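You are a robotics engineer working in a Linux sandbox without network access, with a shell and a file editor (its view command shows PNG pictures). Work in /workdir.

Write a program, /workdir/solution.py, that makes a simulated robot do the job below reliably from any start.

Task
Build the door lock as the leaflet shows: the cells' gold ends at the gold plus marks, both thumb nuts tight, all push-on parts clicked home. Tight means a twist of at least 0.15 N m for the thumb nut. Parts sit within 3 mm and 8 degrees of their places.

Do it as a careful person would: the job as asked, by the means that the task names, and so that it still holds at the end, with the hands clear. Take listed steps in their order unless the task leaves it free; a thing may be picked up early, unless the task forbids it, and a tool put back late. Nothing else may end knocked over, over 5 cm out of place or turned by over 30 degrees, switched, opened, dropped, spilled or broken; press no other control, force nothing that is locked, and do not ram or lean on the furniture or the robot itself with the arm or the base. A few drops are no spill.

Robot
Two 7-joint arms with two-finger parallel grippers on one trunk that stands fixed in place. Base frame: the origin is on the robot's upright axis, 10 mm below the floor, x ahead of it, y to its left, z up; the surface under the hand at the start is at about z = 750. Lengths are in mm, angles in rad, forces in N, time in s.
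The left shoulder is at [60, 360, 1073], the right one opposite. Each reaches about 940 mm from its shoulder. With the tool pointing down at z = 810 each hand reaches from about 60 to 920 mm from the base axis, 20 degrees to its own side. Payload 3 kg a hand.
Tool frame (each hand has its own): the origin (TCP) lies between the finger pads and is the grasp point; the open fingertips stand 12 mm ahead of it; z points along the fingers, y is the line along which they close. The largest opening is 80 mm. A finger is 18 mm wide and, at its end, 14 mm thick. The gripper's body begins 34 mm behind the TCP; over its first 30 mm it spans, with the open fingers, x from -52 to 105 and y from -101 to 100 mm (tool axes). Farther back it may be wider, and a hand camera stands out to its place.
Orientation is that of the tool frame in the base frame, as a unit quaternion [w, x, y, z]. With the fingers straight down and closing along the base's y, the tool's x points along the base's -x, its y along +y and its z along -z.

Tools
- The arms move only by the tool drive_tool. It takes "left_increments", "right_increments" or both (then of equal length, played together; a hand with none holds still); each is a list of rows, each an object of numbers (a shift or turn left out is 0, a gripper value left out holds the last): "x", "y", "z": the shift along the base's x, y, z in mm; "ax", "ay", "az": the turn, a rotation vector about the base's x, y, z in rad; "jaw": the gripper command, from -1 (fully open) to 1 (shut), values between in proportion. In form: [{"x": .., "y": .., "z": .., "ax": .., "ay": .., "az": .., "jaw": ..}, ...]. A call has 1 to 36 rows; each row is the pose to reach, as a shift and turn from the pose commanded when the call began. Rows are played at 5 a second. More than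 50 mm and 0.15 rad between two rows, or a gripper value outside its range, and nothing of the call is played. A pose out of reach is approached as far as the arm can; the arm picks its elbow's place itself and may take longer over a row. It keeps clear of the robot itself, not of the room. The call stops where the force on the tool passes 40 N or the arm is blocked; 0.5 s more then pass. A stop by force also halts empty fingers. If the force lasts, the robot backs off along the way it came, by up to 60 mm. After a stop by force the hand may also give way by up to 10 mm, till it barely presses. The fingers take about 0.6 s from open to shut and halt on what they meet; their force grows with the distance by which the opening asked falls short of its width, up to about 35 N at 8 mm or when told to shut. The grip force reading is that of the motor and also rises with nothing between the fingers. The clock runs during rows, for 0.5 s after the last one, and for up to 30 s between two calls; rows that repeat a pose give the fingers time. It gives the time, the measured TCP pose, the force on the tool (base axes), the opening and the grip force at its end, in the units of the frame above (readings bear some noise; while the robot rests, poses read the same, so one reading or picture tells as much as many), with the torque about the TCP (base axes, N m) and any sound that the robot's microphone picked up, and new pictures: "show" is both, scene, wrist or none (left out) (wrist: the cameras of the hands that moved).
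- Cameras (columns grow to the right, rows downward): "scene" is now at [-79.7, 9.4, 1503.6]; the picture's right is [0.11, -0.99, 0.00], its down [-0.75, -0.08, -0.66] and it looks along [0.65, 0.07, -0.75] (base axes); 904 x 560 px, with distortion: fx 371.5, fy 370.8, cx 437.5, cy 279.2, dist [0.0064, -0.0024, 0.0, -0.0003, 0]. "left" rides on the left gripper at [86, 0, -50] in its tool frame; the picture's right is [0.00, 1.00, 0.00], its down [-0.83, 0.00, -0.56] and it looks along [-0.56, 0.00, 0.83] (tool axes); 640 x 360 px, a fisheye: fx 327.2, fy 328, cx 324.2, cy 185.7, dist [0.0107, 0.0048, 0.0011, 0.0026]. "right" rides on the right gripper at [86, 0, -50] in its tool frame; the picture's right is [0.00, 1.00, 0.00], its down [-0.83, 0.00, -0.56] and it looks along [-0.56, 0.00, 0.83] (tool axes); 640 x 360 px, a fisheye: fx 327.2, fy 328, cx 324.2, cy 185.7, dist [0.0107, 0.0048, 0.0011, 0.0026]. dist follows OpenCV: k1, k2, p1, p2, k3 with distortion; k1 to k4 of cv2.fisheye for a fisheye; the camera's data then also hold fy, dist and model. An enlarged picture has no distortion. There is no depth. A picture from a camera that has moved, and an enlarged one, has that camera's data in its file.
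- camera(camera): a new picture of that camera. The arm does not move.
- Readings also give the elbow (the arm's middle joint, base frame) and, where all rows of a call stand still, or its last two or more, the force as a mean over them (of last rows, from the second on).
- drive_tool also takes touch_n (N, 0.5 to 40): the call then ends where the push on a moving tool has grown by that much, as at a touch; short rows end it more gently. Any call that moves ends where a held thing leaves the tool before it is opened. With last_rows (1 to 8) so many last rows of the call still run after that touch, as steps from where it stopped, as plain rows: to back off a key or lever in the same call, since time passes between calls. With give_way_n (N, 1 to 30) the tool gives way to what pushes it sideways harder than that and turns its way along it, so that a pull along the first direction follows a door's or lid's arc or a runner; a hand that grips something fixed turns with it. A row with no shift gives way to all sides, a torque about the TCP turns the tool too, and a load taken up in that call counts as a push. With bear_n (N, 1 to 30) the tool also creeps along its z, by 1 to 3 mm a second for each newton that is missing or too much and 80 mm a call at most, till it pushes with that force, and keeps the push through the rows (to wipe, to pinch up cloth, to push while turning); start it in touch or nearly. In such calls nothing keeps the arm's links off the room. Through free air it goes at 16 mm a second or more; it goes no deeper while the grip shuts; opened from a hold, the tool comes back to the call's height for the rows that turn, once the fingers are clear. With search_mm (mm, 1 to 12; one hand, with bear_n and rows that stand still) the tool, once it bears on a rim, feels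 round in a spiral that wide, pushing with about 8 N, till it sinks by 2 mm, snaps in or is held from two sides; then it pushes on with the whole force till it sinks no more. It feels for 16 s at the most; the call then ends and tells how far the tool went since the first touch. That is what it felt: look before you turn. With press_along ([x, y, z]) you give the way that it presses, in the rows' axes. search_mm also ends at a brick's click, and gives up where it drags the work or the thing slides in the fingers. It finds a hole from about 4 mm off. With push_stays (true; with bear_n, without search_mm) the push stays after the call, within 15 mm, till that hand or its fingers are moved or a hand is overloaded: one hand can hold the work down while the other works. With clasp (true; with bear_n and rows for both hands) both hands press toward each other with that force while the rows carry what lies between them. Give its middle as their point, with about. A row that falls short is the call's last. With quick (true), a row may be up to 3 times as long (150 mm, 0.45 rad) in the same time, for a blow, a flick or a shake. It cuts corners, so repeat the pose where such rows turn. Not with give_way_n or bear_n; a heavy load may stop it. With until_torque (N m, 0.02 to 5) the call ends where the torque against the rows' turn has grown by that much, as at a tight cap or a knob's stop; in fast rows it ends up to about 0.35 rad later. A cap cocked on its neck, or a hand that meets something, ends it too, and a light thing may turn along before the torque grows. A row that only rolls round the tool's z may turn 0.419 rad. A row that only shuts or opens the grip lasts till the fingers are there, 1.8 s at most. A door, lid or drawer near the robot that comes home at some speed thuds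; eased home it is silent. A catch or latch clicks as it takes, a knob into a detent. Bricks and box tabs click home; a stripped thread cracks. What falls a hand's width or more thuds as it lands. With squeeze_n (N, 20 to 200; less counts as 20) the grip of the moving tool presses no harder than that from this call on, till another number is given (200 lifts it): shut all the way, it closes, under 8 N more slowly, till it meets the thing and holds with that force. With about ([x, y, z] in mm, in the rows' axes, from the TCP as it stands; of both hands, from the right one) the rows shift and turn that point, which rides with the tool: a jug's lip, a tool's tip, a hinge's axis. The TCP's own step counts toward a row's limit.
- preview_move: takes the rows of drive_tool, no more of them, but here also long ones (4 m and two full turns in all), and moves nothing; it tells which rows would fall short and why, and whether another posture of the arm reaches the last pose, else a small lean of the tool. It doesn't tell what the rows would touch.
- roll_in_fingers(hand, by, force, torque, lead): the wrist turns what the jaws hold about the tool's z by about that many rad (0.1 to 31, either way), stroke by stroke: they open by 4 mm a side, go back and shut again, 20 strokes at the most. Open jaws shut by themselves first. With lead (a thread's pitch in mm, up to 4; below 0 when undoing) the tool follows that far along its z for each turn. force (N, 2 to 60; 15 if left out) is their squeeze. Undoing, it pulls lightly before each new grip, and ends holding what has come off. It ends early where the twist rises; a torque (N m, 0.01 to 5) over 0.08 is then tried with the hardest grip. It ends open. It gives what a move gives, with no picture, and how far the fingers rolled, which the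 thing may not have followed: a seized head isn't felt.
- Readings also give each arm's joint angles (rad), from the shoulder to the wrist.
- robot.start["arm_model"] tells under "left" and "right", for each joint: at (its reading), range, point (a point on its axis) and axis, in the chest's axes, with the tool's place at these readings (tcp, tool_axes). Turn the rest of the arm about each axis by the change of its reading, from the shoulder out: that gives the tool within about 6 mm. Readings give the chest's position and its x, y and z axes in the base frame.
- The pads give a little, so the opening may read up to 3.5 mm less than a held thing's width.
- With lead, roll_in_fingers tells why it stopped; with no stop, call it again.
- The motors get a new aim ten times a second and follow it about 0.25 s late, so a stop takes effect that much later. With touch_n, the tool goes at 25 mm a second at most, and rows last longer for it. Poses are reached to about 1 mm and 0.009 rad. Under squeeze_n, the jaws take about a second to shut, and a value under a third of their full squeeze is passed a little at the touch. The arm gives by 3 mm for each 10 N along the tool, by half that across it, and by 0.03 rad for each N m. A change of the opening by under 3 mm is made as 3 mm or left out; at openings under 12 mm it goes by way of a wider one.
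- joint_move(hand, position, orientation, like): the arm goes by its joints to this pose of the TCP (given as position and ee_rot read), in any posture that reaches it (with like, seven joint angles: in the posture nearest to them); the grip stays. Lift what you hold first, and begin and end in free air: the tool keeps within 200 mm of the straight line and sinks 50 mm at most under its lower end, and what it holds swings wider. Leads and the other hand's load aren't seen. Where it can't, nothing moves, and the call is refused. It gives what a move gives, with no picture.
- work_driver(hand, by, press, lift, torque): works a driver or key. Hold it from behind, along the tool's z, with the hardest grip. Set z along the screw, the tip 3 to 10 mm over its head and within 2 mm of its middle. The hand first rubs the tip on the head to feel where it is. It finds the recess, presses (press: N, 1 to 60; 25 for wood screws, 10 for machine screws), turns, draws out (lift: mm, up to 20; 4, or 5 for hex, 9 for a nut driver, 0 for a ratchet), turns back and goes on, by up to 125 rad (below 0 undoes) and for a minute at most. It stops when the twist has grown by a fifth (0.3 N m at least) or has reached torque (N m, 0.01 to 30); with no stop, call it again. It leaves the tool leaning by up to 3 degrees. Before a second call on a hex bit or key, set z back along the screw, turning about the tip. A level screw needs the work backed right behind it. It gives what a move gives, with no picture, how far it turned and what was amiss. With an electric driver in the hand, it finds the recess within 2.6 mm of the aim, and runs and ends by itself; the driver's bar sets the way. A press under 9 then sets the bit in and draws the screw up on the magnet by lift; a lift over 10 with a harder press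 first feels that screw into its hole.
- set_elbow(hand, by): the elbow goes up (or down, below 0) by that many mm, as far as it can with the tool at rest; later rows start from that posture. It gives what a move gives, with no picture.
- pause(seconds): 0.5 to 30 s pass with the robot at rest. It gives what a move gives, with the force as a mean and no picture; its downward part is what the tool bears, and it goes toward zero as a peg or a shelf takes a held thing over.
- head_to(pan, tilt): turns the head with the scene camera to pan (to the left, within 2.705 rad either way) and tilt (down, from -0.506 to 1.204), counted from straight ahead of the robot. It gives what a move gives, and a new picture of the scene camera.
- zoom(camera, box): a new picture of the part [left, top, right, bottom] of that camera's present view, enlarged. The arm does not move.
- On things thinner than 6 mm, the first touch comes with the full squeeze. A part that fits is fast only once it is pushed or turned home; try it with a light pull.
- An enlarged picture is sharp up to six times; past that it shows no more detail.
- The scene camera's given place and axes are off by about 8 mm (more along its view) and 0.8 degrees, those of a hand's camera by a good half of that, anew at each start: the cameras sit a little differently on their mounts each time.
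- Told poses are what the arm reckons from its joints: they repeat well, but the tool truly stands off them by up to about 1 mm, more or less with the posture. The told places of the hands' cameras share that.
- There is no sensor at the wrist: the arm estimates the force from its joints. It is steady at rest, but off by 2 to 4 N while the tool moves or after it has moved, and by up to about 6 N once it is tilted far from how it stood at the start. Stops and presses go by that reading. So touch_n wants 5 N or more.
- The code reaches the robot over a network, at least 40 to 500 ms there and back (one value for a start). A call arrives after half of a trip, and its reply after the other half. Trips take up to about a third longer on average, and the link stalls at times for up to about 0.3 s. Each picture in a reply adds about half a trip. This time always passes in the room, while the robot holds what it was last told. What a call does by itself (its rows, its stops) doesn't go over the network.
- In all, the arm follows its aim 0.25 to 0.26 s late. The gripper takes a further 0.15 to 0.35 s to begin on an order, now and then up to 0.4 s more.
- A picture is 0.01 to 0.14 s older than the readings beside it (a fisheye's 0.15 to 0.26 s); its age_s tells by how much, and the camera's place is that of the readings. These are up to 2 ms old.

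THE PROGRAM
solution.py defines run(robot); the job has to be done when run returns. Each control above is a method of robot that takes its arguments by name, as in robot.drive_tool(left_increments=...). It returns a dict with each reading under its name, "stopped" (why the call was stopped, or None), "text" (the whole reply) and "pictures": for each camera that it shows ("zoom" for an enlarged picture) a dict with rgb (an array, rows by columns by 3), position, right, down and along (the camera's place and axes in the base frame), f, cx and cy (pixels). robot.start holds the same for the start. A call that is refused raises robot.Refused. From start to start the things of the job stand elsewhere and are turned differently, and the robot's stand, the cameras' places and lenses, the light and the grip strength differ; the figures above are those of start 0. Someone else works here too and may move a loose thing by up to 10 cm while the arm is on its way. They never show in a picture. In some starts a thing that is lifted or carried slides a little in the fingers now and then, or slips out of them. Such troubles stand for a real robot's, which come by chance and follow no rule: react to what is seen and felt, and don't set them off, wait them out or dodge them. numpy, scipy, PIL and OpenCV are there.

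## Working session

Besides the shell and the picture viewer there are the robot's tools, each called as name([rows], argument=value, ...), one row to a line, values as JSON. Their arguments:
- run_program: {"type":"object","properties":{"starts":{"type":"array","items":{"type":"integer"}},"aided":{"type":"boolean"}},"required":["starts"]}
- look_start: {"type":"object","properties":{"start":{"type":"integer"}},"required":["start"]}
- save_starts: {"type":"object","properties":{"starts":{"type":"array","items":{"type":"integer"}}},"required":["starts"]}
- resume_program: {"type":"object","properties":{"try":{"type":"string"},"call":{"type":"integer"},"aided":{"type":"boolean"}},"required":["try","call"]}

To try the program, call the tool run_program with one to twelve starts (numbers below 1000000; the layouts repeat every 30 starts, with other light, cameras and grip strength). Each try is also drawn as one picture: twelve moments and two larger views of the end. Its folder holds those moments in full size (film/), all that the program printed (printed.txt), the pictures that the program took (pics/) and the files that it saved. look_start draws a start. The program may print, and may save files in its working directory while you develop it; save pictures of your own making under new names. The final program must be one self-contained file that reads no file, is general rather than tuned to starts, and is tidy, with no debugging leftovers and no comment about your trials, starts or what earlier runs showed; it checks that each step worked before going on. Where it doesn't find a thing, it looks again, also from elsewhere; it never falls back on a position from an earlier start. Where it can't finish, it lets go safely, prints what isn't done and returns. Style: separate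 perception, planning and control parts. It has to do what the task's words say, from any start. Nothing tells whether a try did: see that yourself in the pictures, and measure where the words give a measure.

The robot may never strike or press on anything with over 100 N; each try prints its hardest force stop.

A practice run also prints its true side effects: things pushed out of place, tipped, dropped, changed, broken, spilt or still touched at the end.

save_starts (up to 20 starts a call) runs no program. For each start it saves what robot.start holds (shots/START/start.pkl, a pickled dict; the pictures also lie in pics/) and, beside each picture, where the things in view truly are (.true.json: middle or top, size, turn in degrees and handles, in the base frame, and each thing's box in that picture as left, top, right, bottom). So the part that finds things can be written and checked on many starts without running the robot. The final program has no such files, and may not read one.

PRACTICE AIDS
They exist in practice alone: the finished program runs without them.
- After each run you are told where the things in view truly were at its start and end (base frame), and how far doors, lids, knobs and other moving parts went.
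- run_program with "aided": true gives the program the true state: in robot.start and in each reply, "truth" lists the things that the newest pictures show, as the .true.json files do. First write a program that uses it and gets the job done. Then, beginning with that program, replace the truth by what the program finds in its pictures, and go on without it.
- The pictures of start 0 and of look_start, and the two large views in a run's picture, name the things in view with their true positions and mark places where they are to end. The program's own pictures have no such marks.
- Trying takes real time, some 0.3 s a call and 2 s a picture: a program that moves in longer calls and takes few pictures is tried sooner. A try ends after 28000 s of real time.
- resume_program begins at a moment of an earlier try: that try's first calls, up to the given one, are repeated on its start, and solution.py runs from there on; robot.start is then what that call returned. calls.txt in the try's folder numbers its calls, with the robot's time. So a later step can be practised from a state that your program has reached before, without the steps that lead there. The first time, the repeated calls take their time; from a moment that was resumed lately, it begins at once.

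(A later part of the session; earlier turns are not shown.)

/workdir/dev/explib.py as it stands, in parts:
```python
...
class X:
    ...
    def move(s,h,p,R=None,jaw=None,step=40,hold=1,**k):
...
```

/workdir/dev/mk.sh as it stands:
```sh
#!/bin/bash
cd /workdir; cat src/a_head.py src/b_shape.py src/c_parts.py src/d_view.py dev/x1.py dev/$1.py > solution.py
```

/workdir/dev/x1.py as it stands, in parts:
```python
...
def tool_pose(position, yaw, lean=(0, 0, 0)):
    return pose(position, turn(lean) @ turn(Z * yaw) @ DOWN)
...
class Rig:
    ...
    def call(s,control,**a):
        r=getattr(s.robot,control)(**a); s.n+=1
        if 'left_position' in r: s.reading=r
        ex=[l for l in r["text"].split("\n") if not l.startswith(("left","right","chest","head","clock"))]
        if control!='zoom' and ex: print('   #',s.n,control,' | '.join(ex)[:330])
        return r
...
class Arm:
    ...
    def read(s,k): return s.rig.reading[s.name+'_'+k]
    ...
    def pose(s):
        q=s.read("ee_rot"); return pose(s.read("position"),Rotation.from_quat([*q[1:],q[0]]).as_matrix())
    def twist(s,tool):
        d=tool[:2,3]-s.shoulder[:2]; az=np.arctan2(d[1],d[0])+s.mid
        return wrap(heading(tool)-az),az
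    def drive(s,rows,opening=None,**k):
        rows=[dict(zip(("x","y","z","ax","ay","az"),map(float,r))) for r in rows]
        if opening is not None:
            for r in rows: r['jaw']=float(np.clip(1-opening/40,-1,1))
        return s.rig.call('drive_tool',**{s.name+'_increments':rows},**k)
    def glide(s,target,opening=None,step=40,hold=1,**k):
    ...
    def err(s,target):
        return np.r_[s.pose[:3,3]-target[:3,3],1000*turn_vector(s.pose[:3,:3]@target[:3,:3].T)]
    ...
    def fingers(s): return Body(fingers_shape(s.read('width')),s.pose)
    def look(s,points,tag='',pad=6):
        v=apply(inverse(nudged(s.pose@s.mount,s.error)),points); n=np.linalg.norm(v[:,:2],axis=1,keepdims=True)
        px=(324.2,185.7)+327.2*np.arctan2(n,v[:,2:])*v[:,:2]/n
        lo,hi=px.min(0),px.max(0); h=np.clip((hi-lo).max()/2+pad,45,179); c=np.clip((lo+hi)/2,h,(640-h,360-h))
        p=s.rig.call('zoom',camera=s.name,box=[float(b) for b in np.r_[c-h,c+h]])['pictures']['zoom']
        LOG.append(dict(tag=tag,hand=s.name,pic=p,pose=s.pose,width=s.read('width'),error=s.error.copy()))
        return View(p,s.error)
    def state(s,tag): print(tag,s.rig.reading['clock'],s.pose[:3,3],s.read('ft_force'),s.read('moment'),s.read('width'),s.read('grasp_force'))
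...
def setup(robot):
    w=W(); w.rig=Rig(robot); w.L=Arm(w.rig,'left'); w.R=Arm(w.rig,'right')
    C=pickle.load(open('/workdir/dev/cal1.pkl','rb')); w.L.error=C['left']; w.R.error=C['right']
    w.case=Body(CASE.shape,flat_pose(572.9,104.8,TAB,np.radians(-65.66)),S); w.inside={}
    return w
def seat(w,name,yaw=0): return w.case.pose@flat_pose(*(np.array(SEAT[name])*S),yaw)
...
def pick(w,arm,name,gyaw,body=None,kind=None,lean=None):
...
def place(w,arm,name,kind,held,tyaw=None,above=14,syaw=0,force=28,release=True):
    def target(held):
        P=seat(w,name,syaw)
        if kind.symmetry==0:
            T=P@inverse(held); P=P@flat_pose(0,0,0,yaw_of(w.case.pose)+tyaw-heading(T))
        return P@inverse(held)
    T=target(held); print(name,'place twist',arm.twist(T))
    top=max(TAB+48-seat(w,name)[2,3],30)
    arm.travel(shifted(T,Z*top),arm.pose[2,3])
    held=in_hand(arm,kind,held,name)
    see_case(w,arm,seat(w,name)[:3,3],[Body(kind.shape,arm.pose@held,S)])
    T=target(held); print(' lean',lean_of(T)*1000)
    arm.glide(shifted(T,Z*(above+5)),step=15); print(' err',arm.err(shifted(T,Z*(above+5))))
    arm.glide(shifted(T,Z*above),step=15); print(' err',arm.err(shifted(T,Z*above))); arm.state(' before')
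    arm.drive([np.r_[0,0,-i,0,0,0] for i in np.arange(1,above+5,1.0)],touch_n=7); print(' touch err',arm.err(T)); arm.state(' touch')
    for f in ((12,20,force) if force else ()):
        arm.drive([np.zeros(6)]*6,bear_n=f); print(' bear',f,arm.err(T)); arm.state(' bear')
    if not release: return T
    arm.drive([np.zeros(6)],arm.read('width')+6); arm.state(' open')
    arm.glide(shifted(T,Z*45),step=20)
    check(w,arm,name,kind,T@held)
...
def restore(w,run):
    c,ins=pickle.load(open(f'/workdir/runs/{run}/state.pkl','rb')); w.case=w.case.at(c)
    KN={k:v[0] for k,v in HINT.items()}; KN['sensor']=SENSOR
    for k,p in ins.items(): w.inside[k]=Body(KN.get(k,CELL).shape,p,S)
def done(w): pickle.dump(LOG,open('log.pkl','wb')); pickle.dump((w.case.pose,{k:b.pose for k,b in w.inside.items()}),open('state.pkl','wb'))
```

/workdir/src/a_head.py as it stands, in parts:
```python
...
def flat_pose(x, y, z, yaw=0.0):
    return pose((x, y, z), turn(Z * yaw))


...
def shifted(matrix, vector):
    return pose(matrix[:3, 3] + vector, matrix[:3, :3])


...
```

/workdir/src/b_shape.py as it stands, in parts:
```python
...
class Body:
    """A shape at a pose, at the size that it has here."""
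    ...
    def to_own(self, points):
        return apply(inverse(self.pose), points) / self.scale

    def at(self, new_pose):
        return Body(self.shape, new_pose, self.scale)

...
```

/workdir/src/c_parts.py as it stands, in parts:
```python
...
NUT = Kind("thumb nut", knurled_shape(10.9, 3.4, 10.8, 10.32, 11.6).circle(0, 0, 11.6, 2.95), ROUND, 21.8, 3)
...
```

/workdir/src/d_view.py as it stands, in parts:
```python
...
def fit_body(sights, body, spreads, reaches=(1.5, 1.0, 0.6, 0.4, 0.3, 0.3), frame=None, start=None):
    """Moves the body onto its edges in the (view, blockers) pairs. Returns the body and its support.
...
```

View /tmp/a.png

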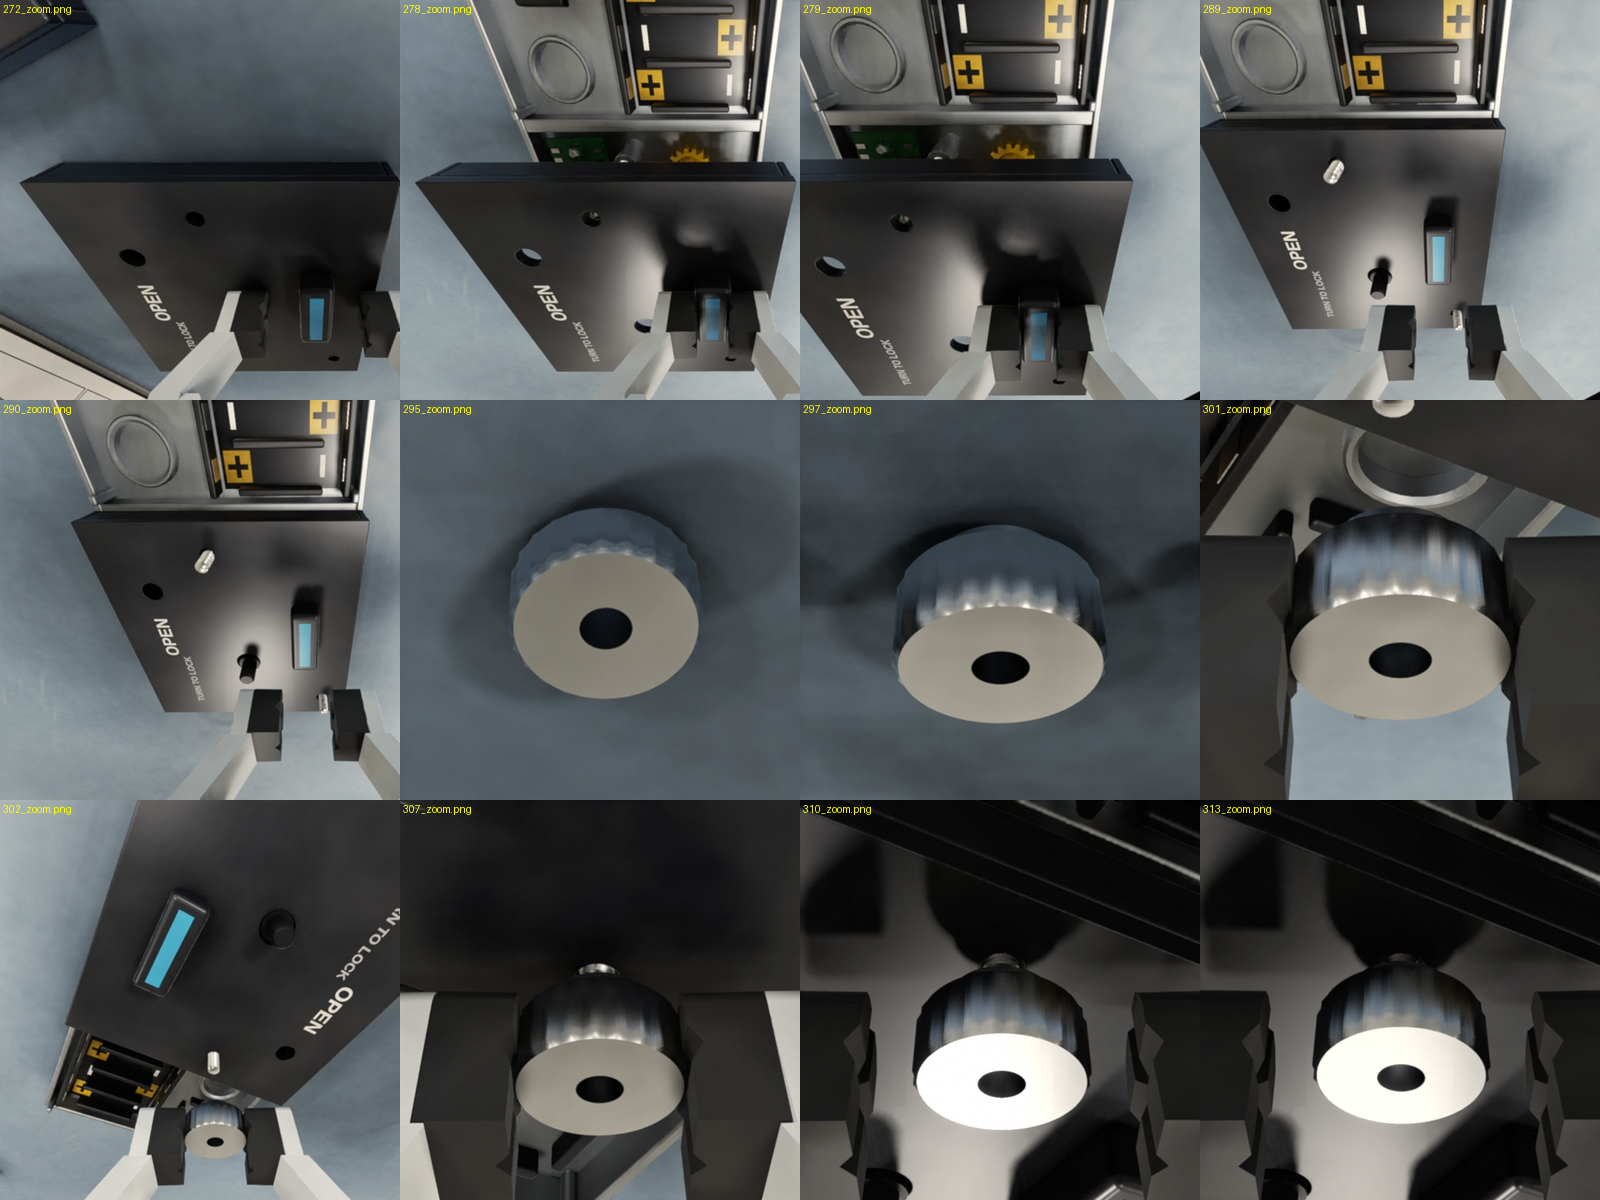

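```bash
cd /workdir && cat > dev/e11.py <<'E'
def nut_z(w,L,name,b):
    s=(L.look(b.corners,'nut',10),[L.fingers()])
    c=[fit_body([s],b.at(shifted(b.pose,Z*dz)),(.5,.5,2,.01,.01,.001)) for dz in (-4,-2.5,-1,0)]
    b,sup=max(c,key=lambda t:t[1]); print('nut at',w.case.to_own(b.position),round(sup,2),'tool',w.case.to_own(L.pose[:3,3]),L.read('joint angles')[6]); return b
def run(robot):
    w=setup(robot); L,R=w.L,w.R; restore(w,'014_start0')
    L.drive([np.zeros(6)])
    try:
        b=nut_z(w,L,'nut',Body(NUT.shape,shifted(seat(w,'nut'),Z*6),S))
        for by in (12.56,31,31):
            r=w.rig.call('roll_in_fingers',hand='left',by=by,force=15,torque=0.25,lead=0.8); L.state('rolled'); print([k for k in r if not k.startswith(('left','right'))],r['stopped'])
            b=nut_z(w,L,'nut',b)
    finally: done(w)
E
dev/mk.sh e11; python -c "import solution"; tail -1 runs/014_start0/calls.txt
```

```text
268 409.3 s zoom
```

resume_program(try="014_start0", call=268)

```text
start 0: the program ran to its end; ended at 594 s after 8 calls; force stops 0; side effects: none; picture: runs/015_start0/film.png
truly, at the start (base frame, mm): door lock case middle [573.0, 105.0, 768.0], turned -66.0 degrees; steel deadbolt middle [707.0, 404.0, 759.0], turned 76.0 degrees; black spindle gear middle [807.0, 176.0, 767.0], turned 141.0 degrees; white drive gear middle [685.0, 266.0, 758.0], turned -77.0 degrees; yellow worm gear middle [790.0, 269.0, 758.0], turned -149.0 degrees; green circuit board middle [526.0, 430.0, 755.0], turned 6.0 degrees; gear cover middle [788.0, 0.0, 761.0], turned -114.0 degrees; penlight cell middle [678.0, -182.0, 760.0], turned -92.0 degrees; penlight cell middle [677.0, -214.0, 760.0], turned -92.0 degrees; penlight cell middle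 [676.0, -246.0, 760.0], turned -92.0 degrees; penlight cell middle [675.0, -278.0, 760.0], turned -92.0 degrees; small motor middle [514.0, 277.0, 757.0], turned -116.0 degrees; red heat sensor middle [747.0, 346.0, 755.0], turned -23.0 degrees; thumb nut middle [524.0, -30.0, 755.0], turned 90.0 degrees; thumb nut middle [404.0, -231.0, 755.0], turned -156.0 degrees; bronze knob middle [541.0, -398.0, 757.0], turned -139.0 degrees
truly, at the end (base frame, mm): door lock case middle [567.0, 105.0, 768.0], turned -67.0 degrees; steel deadbolt middle [569.0, 187.0, 763.0], turned -68.0 degrees; black spindle gear middle [544.0, 155.0, 772.0], turned 177.0 degrees; white drive gear middle [558.0, 123.0, 763.0], turned -150.0 degrees; yellow worm gear middle [548.0, 101.0, 763.0], turned -94.0 degrees; green circuit board middle [594.0, 128.0, 764.0], turned -67.0 degrees; gear cover middle [552.0, 142.0, 775.0], turned -68.0 degrees; penlight cell middle [678.0, -182.0, 760.0], turned -92.0 degrees; penlight cell middle [677.0, -214.0, 760.0], turned -92.0 degrees; penlight cell middle [676.0, -246.0, 760.0], turned -92.0 degrees; penlight cell middle [675.0, -278.0, 760.0], turned -92.0 degrees; small motor middle [524.0, 108.0, 762.0], turned -67.0 degrees; red heat sensor middle [510.0, 145.0, 763.0], turned -33.0 degrees; thumb nut middle [576.0, 103.0, 783.0], turned -95.0 degrees; thumb nut middle [404.0, -231.0, 755.0], turned -156.0 degrees; bronze knob middle [541.0, -398.0, 757.0], turned -139.0 degrees
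nut at [ 6.17  7.87 33.39] 0.99 tool [ 6.58  7.94 50.12] -2.806
   # 3 roll_in_fingers fingers rolled: 12.566 | strokes: 5
rolled 460.9 [578.9 102.3 797.2] [0.1, -0.3, 0.2] [0.16, 0.0, -0.03] 31.4 0.1
['stopped', 'text', 'clock', 'chest position', 'chest axes', 'head pan, tilt', 'fingers rolled', 'strokes', 'pictures'] None
nut at [ 6.23  7.67 32.12] 0.95 tool [ 6.64  7.56 50.76] -2.803
   # 5 roll_in_fingers fingers rolled: 15.725 | strokes: 7 | stopped: the twist at the wrist rose to the torque asked for
rolled 531.9 [577.7 102.3 798.5] [-0.4, -0.6, -0.8] [0.13, 0.05, 0.01] 31.0 0.1
['stopped', 'text', 'clock', 'chest position', 'chest axes', 'head pan, tilt', 'fingers rolled', 'strokes', 'pictures'] the twist at the wrist rose to the torque asked for
nut at [ 6.45  6.7  30.3 ] 0.9 tool [ 6.12  6.39 52.14] -2.969
   # 7 roll_in_fingers fingers rolled: 7.522 | strokes: 6
rolled 593.6 [581.   96.1 799. ] [-1.1, -0.9, 0.3] [0.08, 0.0, -0.15] 30.7 0.0
['stopped', 'text', 'clock', 'chest position', 'chest axes', 'head pan, tilt', 'fingers rolled', 'strokes', 'pictures'] None
nut at [ 6.47  4.73 31.28] 0.86 tool [13.6   6.89 52.68] -3.081
```

```bash
cd /workdir && cat > dev/e12.py <<'E'
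def nut_z(w,L,b):
    s=(L.look(b.corners,'nut',10),[L.fingers()])
    c=[fit_body([s],b.at(shifted(b.pose,Z*dz)),(1,1,2,.01,.01,.001)) for dz in (-2.5,-1,0)]
    b,sup=max(c,key=lambda t:t[1]); print('nut at',b.position,w.case.to_own(b.position),round(sup,2)); return b
def run(robot):
    w=setup(robot); L,R=w.L,w.R; restore(w,'014_start0')
    L.drive([np.zeros(6)])
    try:
        b=nut_z(w,L,Body(NUT.shape,shifted(seat(w,'nut'),Z*4),S))
        az=L.twist(L.pose)[1]; hit=False
        for k in range(8):
            T=tool_pose(b.position+Z*14.8,az+1.6); L.glide(T,30); L.glide(T,hold=0); print('err',L.err(T))
            L.drive([np.zeros(6)],0); L.state('shut')
            if k<3:
                r=L.drive([np.r_[0,0,-a*.75/6.28,0,0,-a] for a in np.arange(.3,3.01,.3)],until_torque=0.25); L.state('turned')
                hit=r['stopped']
            else:
                out=[]
                for i in range(20):
                    L.drive([np.r_[0,0,-.018,0,0,-.15]]); out.append((L.twist(L.pose)[0],L.read('moment')[2],*L.read('ft_force')))
                    if len(out)>3 and min(o[1] for o in out[-3:])>out[1][1]+0.15: hit=True; break
                print(np.array(out)[:,1],np.array(out)[-4:])
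            if hit: break
            L.drive([np.zeros(6)],30); b=nut_z(w,L,b)
        out=[]
        for d in [-.03]*8+[.03]*14:
            L.drive([np.r_[0,0,0,0,0,d]]); out.append((L.twist(L.pose)[0],L.read('moment')[2]))
        print(np.array(out).T)
        L.drive([np.zeros(6)],30); b=nut_z(w,L,b)
    finally: done(w)
E
dev/mk.sh e12; python -c "import solution"; tail -8 runs/015_start0/calls.txt
```

```text
269 410.2 s drive_tool
270 410.4 s zoom
271 460.9 s roll_in_fingers
272 461.1 s zoom
273 531.9 s roll_in_fingers
274 532.0 s zoom
275 593.6 s roll_in_fingers
276 593.8 s zoom
```

resume_program(try="015_start0", call=272)

```text
start 0: the program ran to its end; ended at 650 s after 177 calls; force stops 0; side effects: none; picture: runs/016_start0/film.png
truly, at the start (base frame, mm): door lock case middle [573.0, 105.0, 768.0], turned -66.0 degrees; steel deadbolt middle [707.0, 404.0, 759.0], turned 76.0 degrees; black spindle gear middle [807.0, 176.0, 767.0], turned 141.0 degrees; white drive gear middle [685.0, 266.0, 758.0], turned -77.0 degrees; yellow worm gear middle [790.0, 269.0, 758.0], turned -149.0 degrees; green circuit board middle [526.0, 430.0, 755.0], turned 6.0 degrees; gear cover middle [788.0, 0.0, 761.0], turned -114.0 degrees; penlight cell middle [678.0, -182.0, 760.0], turned -92.0 degrees; penlight cell middle [677.0, -214.0, 760.0], turned -92.0 degrees; penlight cell middle [676.0, -246.0, 760.0], turned -92.0 degrees; penlight cell middle [675.0, -278.0, 760.0], turned -92.0 degrees; small motor middle [514.0, 277.0, 757.0], turned -116.0 degrees; red heat sensor middle [747.0, 346.0, 755.0], turned -23.0 degrees; thumb nut middle [524.0, -30.0, 755.0], turned 90.0 degrees; thumb nut middle [404.0, -231.0, 755.0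], turned -156.0 degrees; bronze knob middle [541.0, -398.0, 757.0], turned -139.0 degrees
truly, at the end (base frame, mm): door lock case middle [570.0, 105.0, 768.0], turned -66.0 degrees; steel deadbolt middle [571.0, 186.0, 763.0], turned -66.0 degrees; black spindle gear middle [546.0, 153.0, 772.0], turned 179.0 degrees; green circuit board middle [596.0, 128.0, 764.0], turned -66.0 degrees; gear cover middle [555.0, 141.0, 775.0], turned -66.0 degrees; penlight cell middle [678.0, -182.0, 760.0], turned -92.0 degrees; penlight cell middle [677.0, -214.0, 760.0], turned -92.0 degrees; penlight cell middle [676.0, -246.0, 760.0], turned -92.0 degrees; penlight cell middle [675.0, -278.0, 760.0], turned -92.0 degrees; thumb nut middle [579.0, 102.0, 783.0], turned -102.0 degrees; thumb nut middle [404.0, -231.0, 755.0], turned -156.0 degrees; bronze knob middle [541.0, -398.0, 757.0], turned -139.0 degrees; green push button middle [702.0, -96.0, 756.0], turned -23.0 degrees; buzzer middle [760.0, -363.0, 757.0], turned -132.0 degrees; blue radio module middle [582.0, -133.0, 757.0], turned 170.0 degrees; battery cover middle [809.0, -152.0, 761.0], turned 177.0 degrees
 6.71  7.74 30.66] 0.9
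err [-0.17 -0.4   0.03  7.53  3.38 -0.23]
shut 507.5 [578.8 102.2 793.1] [-1.7, 1.7, 1.0] [0.05, 0.06, -0.04] 19.5 34.8
[-0.14  0.06 -0.02  0.02  0.05  0.05 -0.19 -0.1  -0.15  0.    0.09 -0.1   0.05  0.02 -0.13  0.1  -0.12 -0.1   0.07 -0.05] [[-0.95 -0.12 -0.7  -1.5   0.2 ]
 [-1.1  -0.1   0.5  -1.3   0.3 ]
 [-1.25  0.07  0.1  -0.3   0.3 ]
 [-1.4  -0.05  0.4  -1.1   0.4 ]]
nut at [579.03 102.38 778.22] [ 6.62  7.74 30.5 ] 0.88
err [ 0.07  0.02 -0.12 -1.97 -0.35 -0.23]
shut 533.7 [579.1 102.5 793. ] [-0.8, -0.6, 0.4] [0.35, 0.05, -0.06] 19.5 34.1
[-0.07 -0.09 -0.02  0.08  0.12 -0.08 -0.1   0.02  0.05 -0.13 -0.03 -0.05 -0.03 -0.07 -0.1   0.    0.11 -0.08 -0.08 -0.14] [[-0.95  0.11 -0.1  -1.1   0.4 ]
 [-1.1  -0.08 -0.1  -1.2  -1.  ]
 [-1.25 -0.08 -0.5  -0.1  -0.5 ]
 [-1.4  -0.14 -0.8  -0.3  -0.7 ]]
nut at [579.   102.33 777.66] [ 6.65  7.69 29.91] 0.87
err [-0.7   0.27 -0.06 -1.62 -2.32  1.74]
shut 559.6 [578.4 102.4 792.6] [0.0, -1.7, 0.3] [0.01, -0.09, -0.04] 19.8 35.2
[-0.22  0.13  0.12  0.13  0.   -0.21  0.18  0.07  0.51  0.27 -0.15  0.1   0.24 -0.07  0.1   0.26  0.15 -0.09  0.09  0.17] [[-0.94  0.15  0.8  -1.8   0.2 ]
 [-1.1  -0.09 -0.4  -2.3   0.  ]
 [-1.24  0.09 -0.4   0.2   0.6 ]
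 [-1.39  0.17  0.    0.3   0.2 ]]
nut at [579.2  102.35 777.73] [ 6.72  7.89 29.98] 0.87
err [ 0.   -0.15 -0.03  7.53  3.38 -2.2 ]
shut 585.7 [579.3 102.7 792.5] [-0.7, -0.4, 1.3] [0.36, 0.06, 0.2] 19.8 35.2
[-0.16  0.13  0.02  0.    0.01  0.19  0.08  0.06  0.17  0.15  0.11 -0.09  0.17 -0.12  0.21  0.2   0.14 -0.11  0.05  0.11] [[-0.94  0.14  0.6  -1.4   0.4 ]
 [-1.1  -0.11 -2.6  -0.1  -0.3 ]
 [-1.25  0.05 -2.8   1.2   0.7 ]
 [-1.39  0.11 -0.1  -2.3   0.1 ]]
nut at [579.06 102.48 777.74] [ 6.53  7.81 29.98] 0.86
err [ 0.14  0.12 -0.44  1.06 -5.91 -0.23]
shut 612.0 [578.8 102.6 791.9] [0.1, -0.5, 0.2] [0.11, 0.19, -0.04] 19.8 35.4
[-0.07  0.18  0.14  0.12 -0.03  0.2   0.06  0.1   0.02  0.08  0.15 -0.28  0.33  0.17  0.04  0.05  0.18  0.1   0.05  0.03] [[-0.94  0.18  1.   -0.9  -0.4 ]
 [-1.09  0.1  -0.1  -1.1  -0.5 ]
 [-1.24  0.05  0.5  -1.    0.7 ]
 [-1.39  0.03 -0.7  -0.3   0.2 ]]
nut at [579.18 102.45 777.72] [ 6.62  7.91 29.96] 0.87
[[-1.42 -1.46 -1.49 -1.52 -1.55 -1.58 -1.6  -1.64 -1.61 -1.58 -1.55 -1.52 -1.49 -1.46 -1.43 -1.4  -1.37 -1.34 -1.31 -1.28 -1.25 -1.22]
 [ 0.07  0.05 -0.05  0.01 -0.14 -0.02  0.04  0.08  0.1   0.02  0.07  0.11 -0.03 -0.16  0.04  0.18 -0.12  0.06  0.07 -0.09 -0.13 -0.06]]
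nut at [579.   102.55 777.66] [ 6.44  7.79 29.91] 0.89
```

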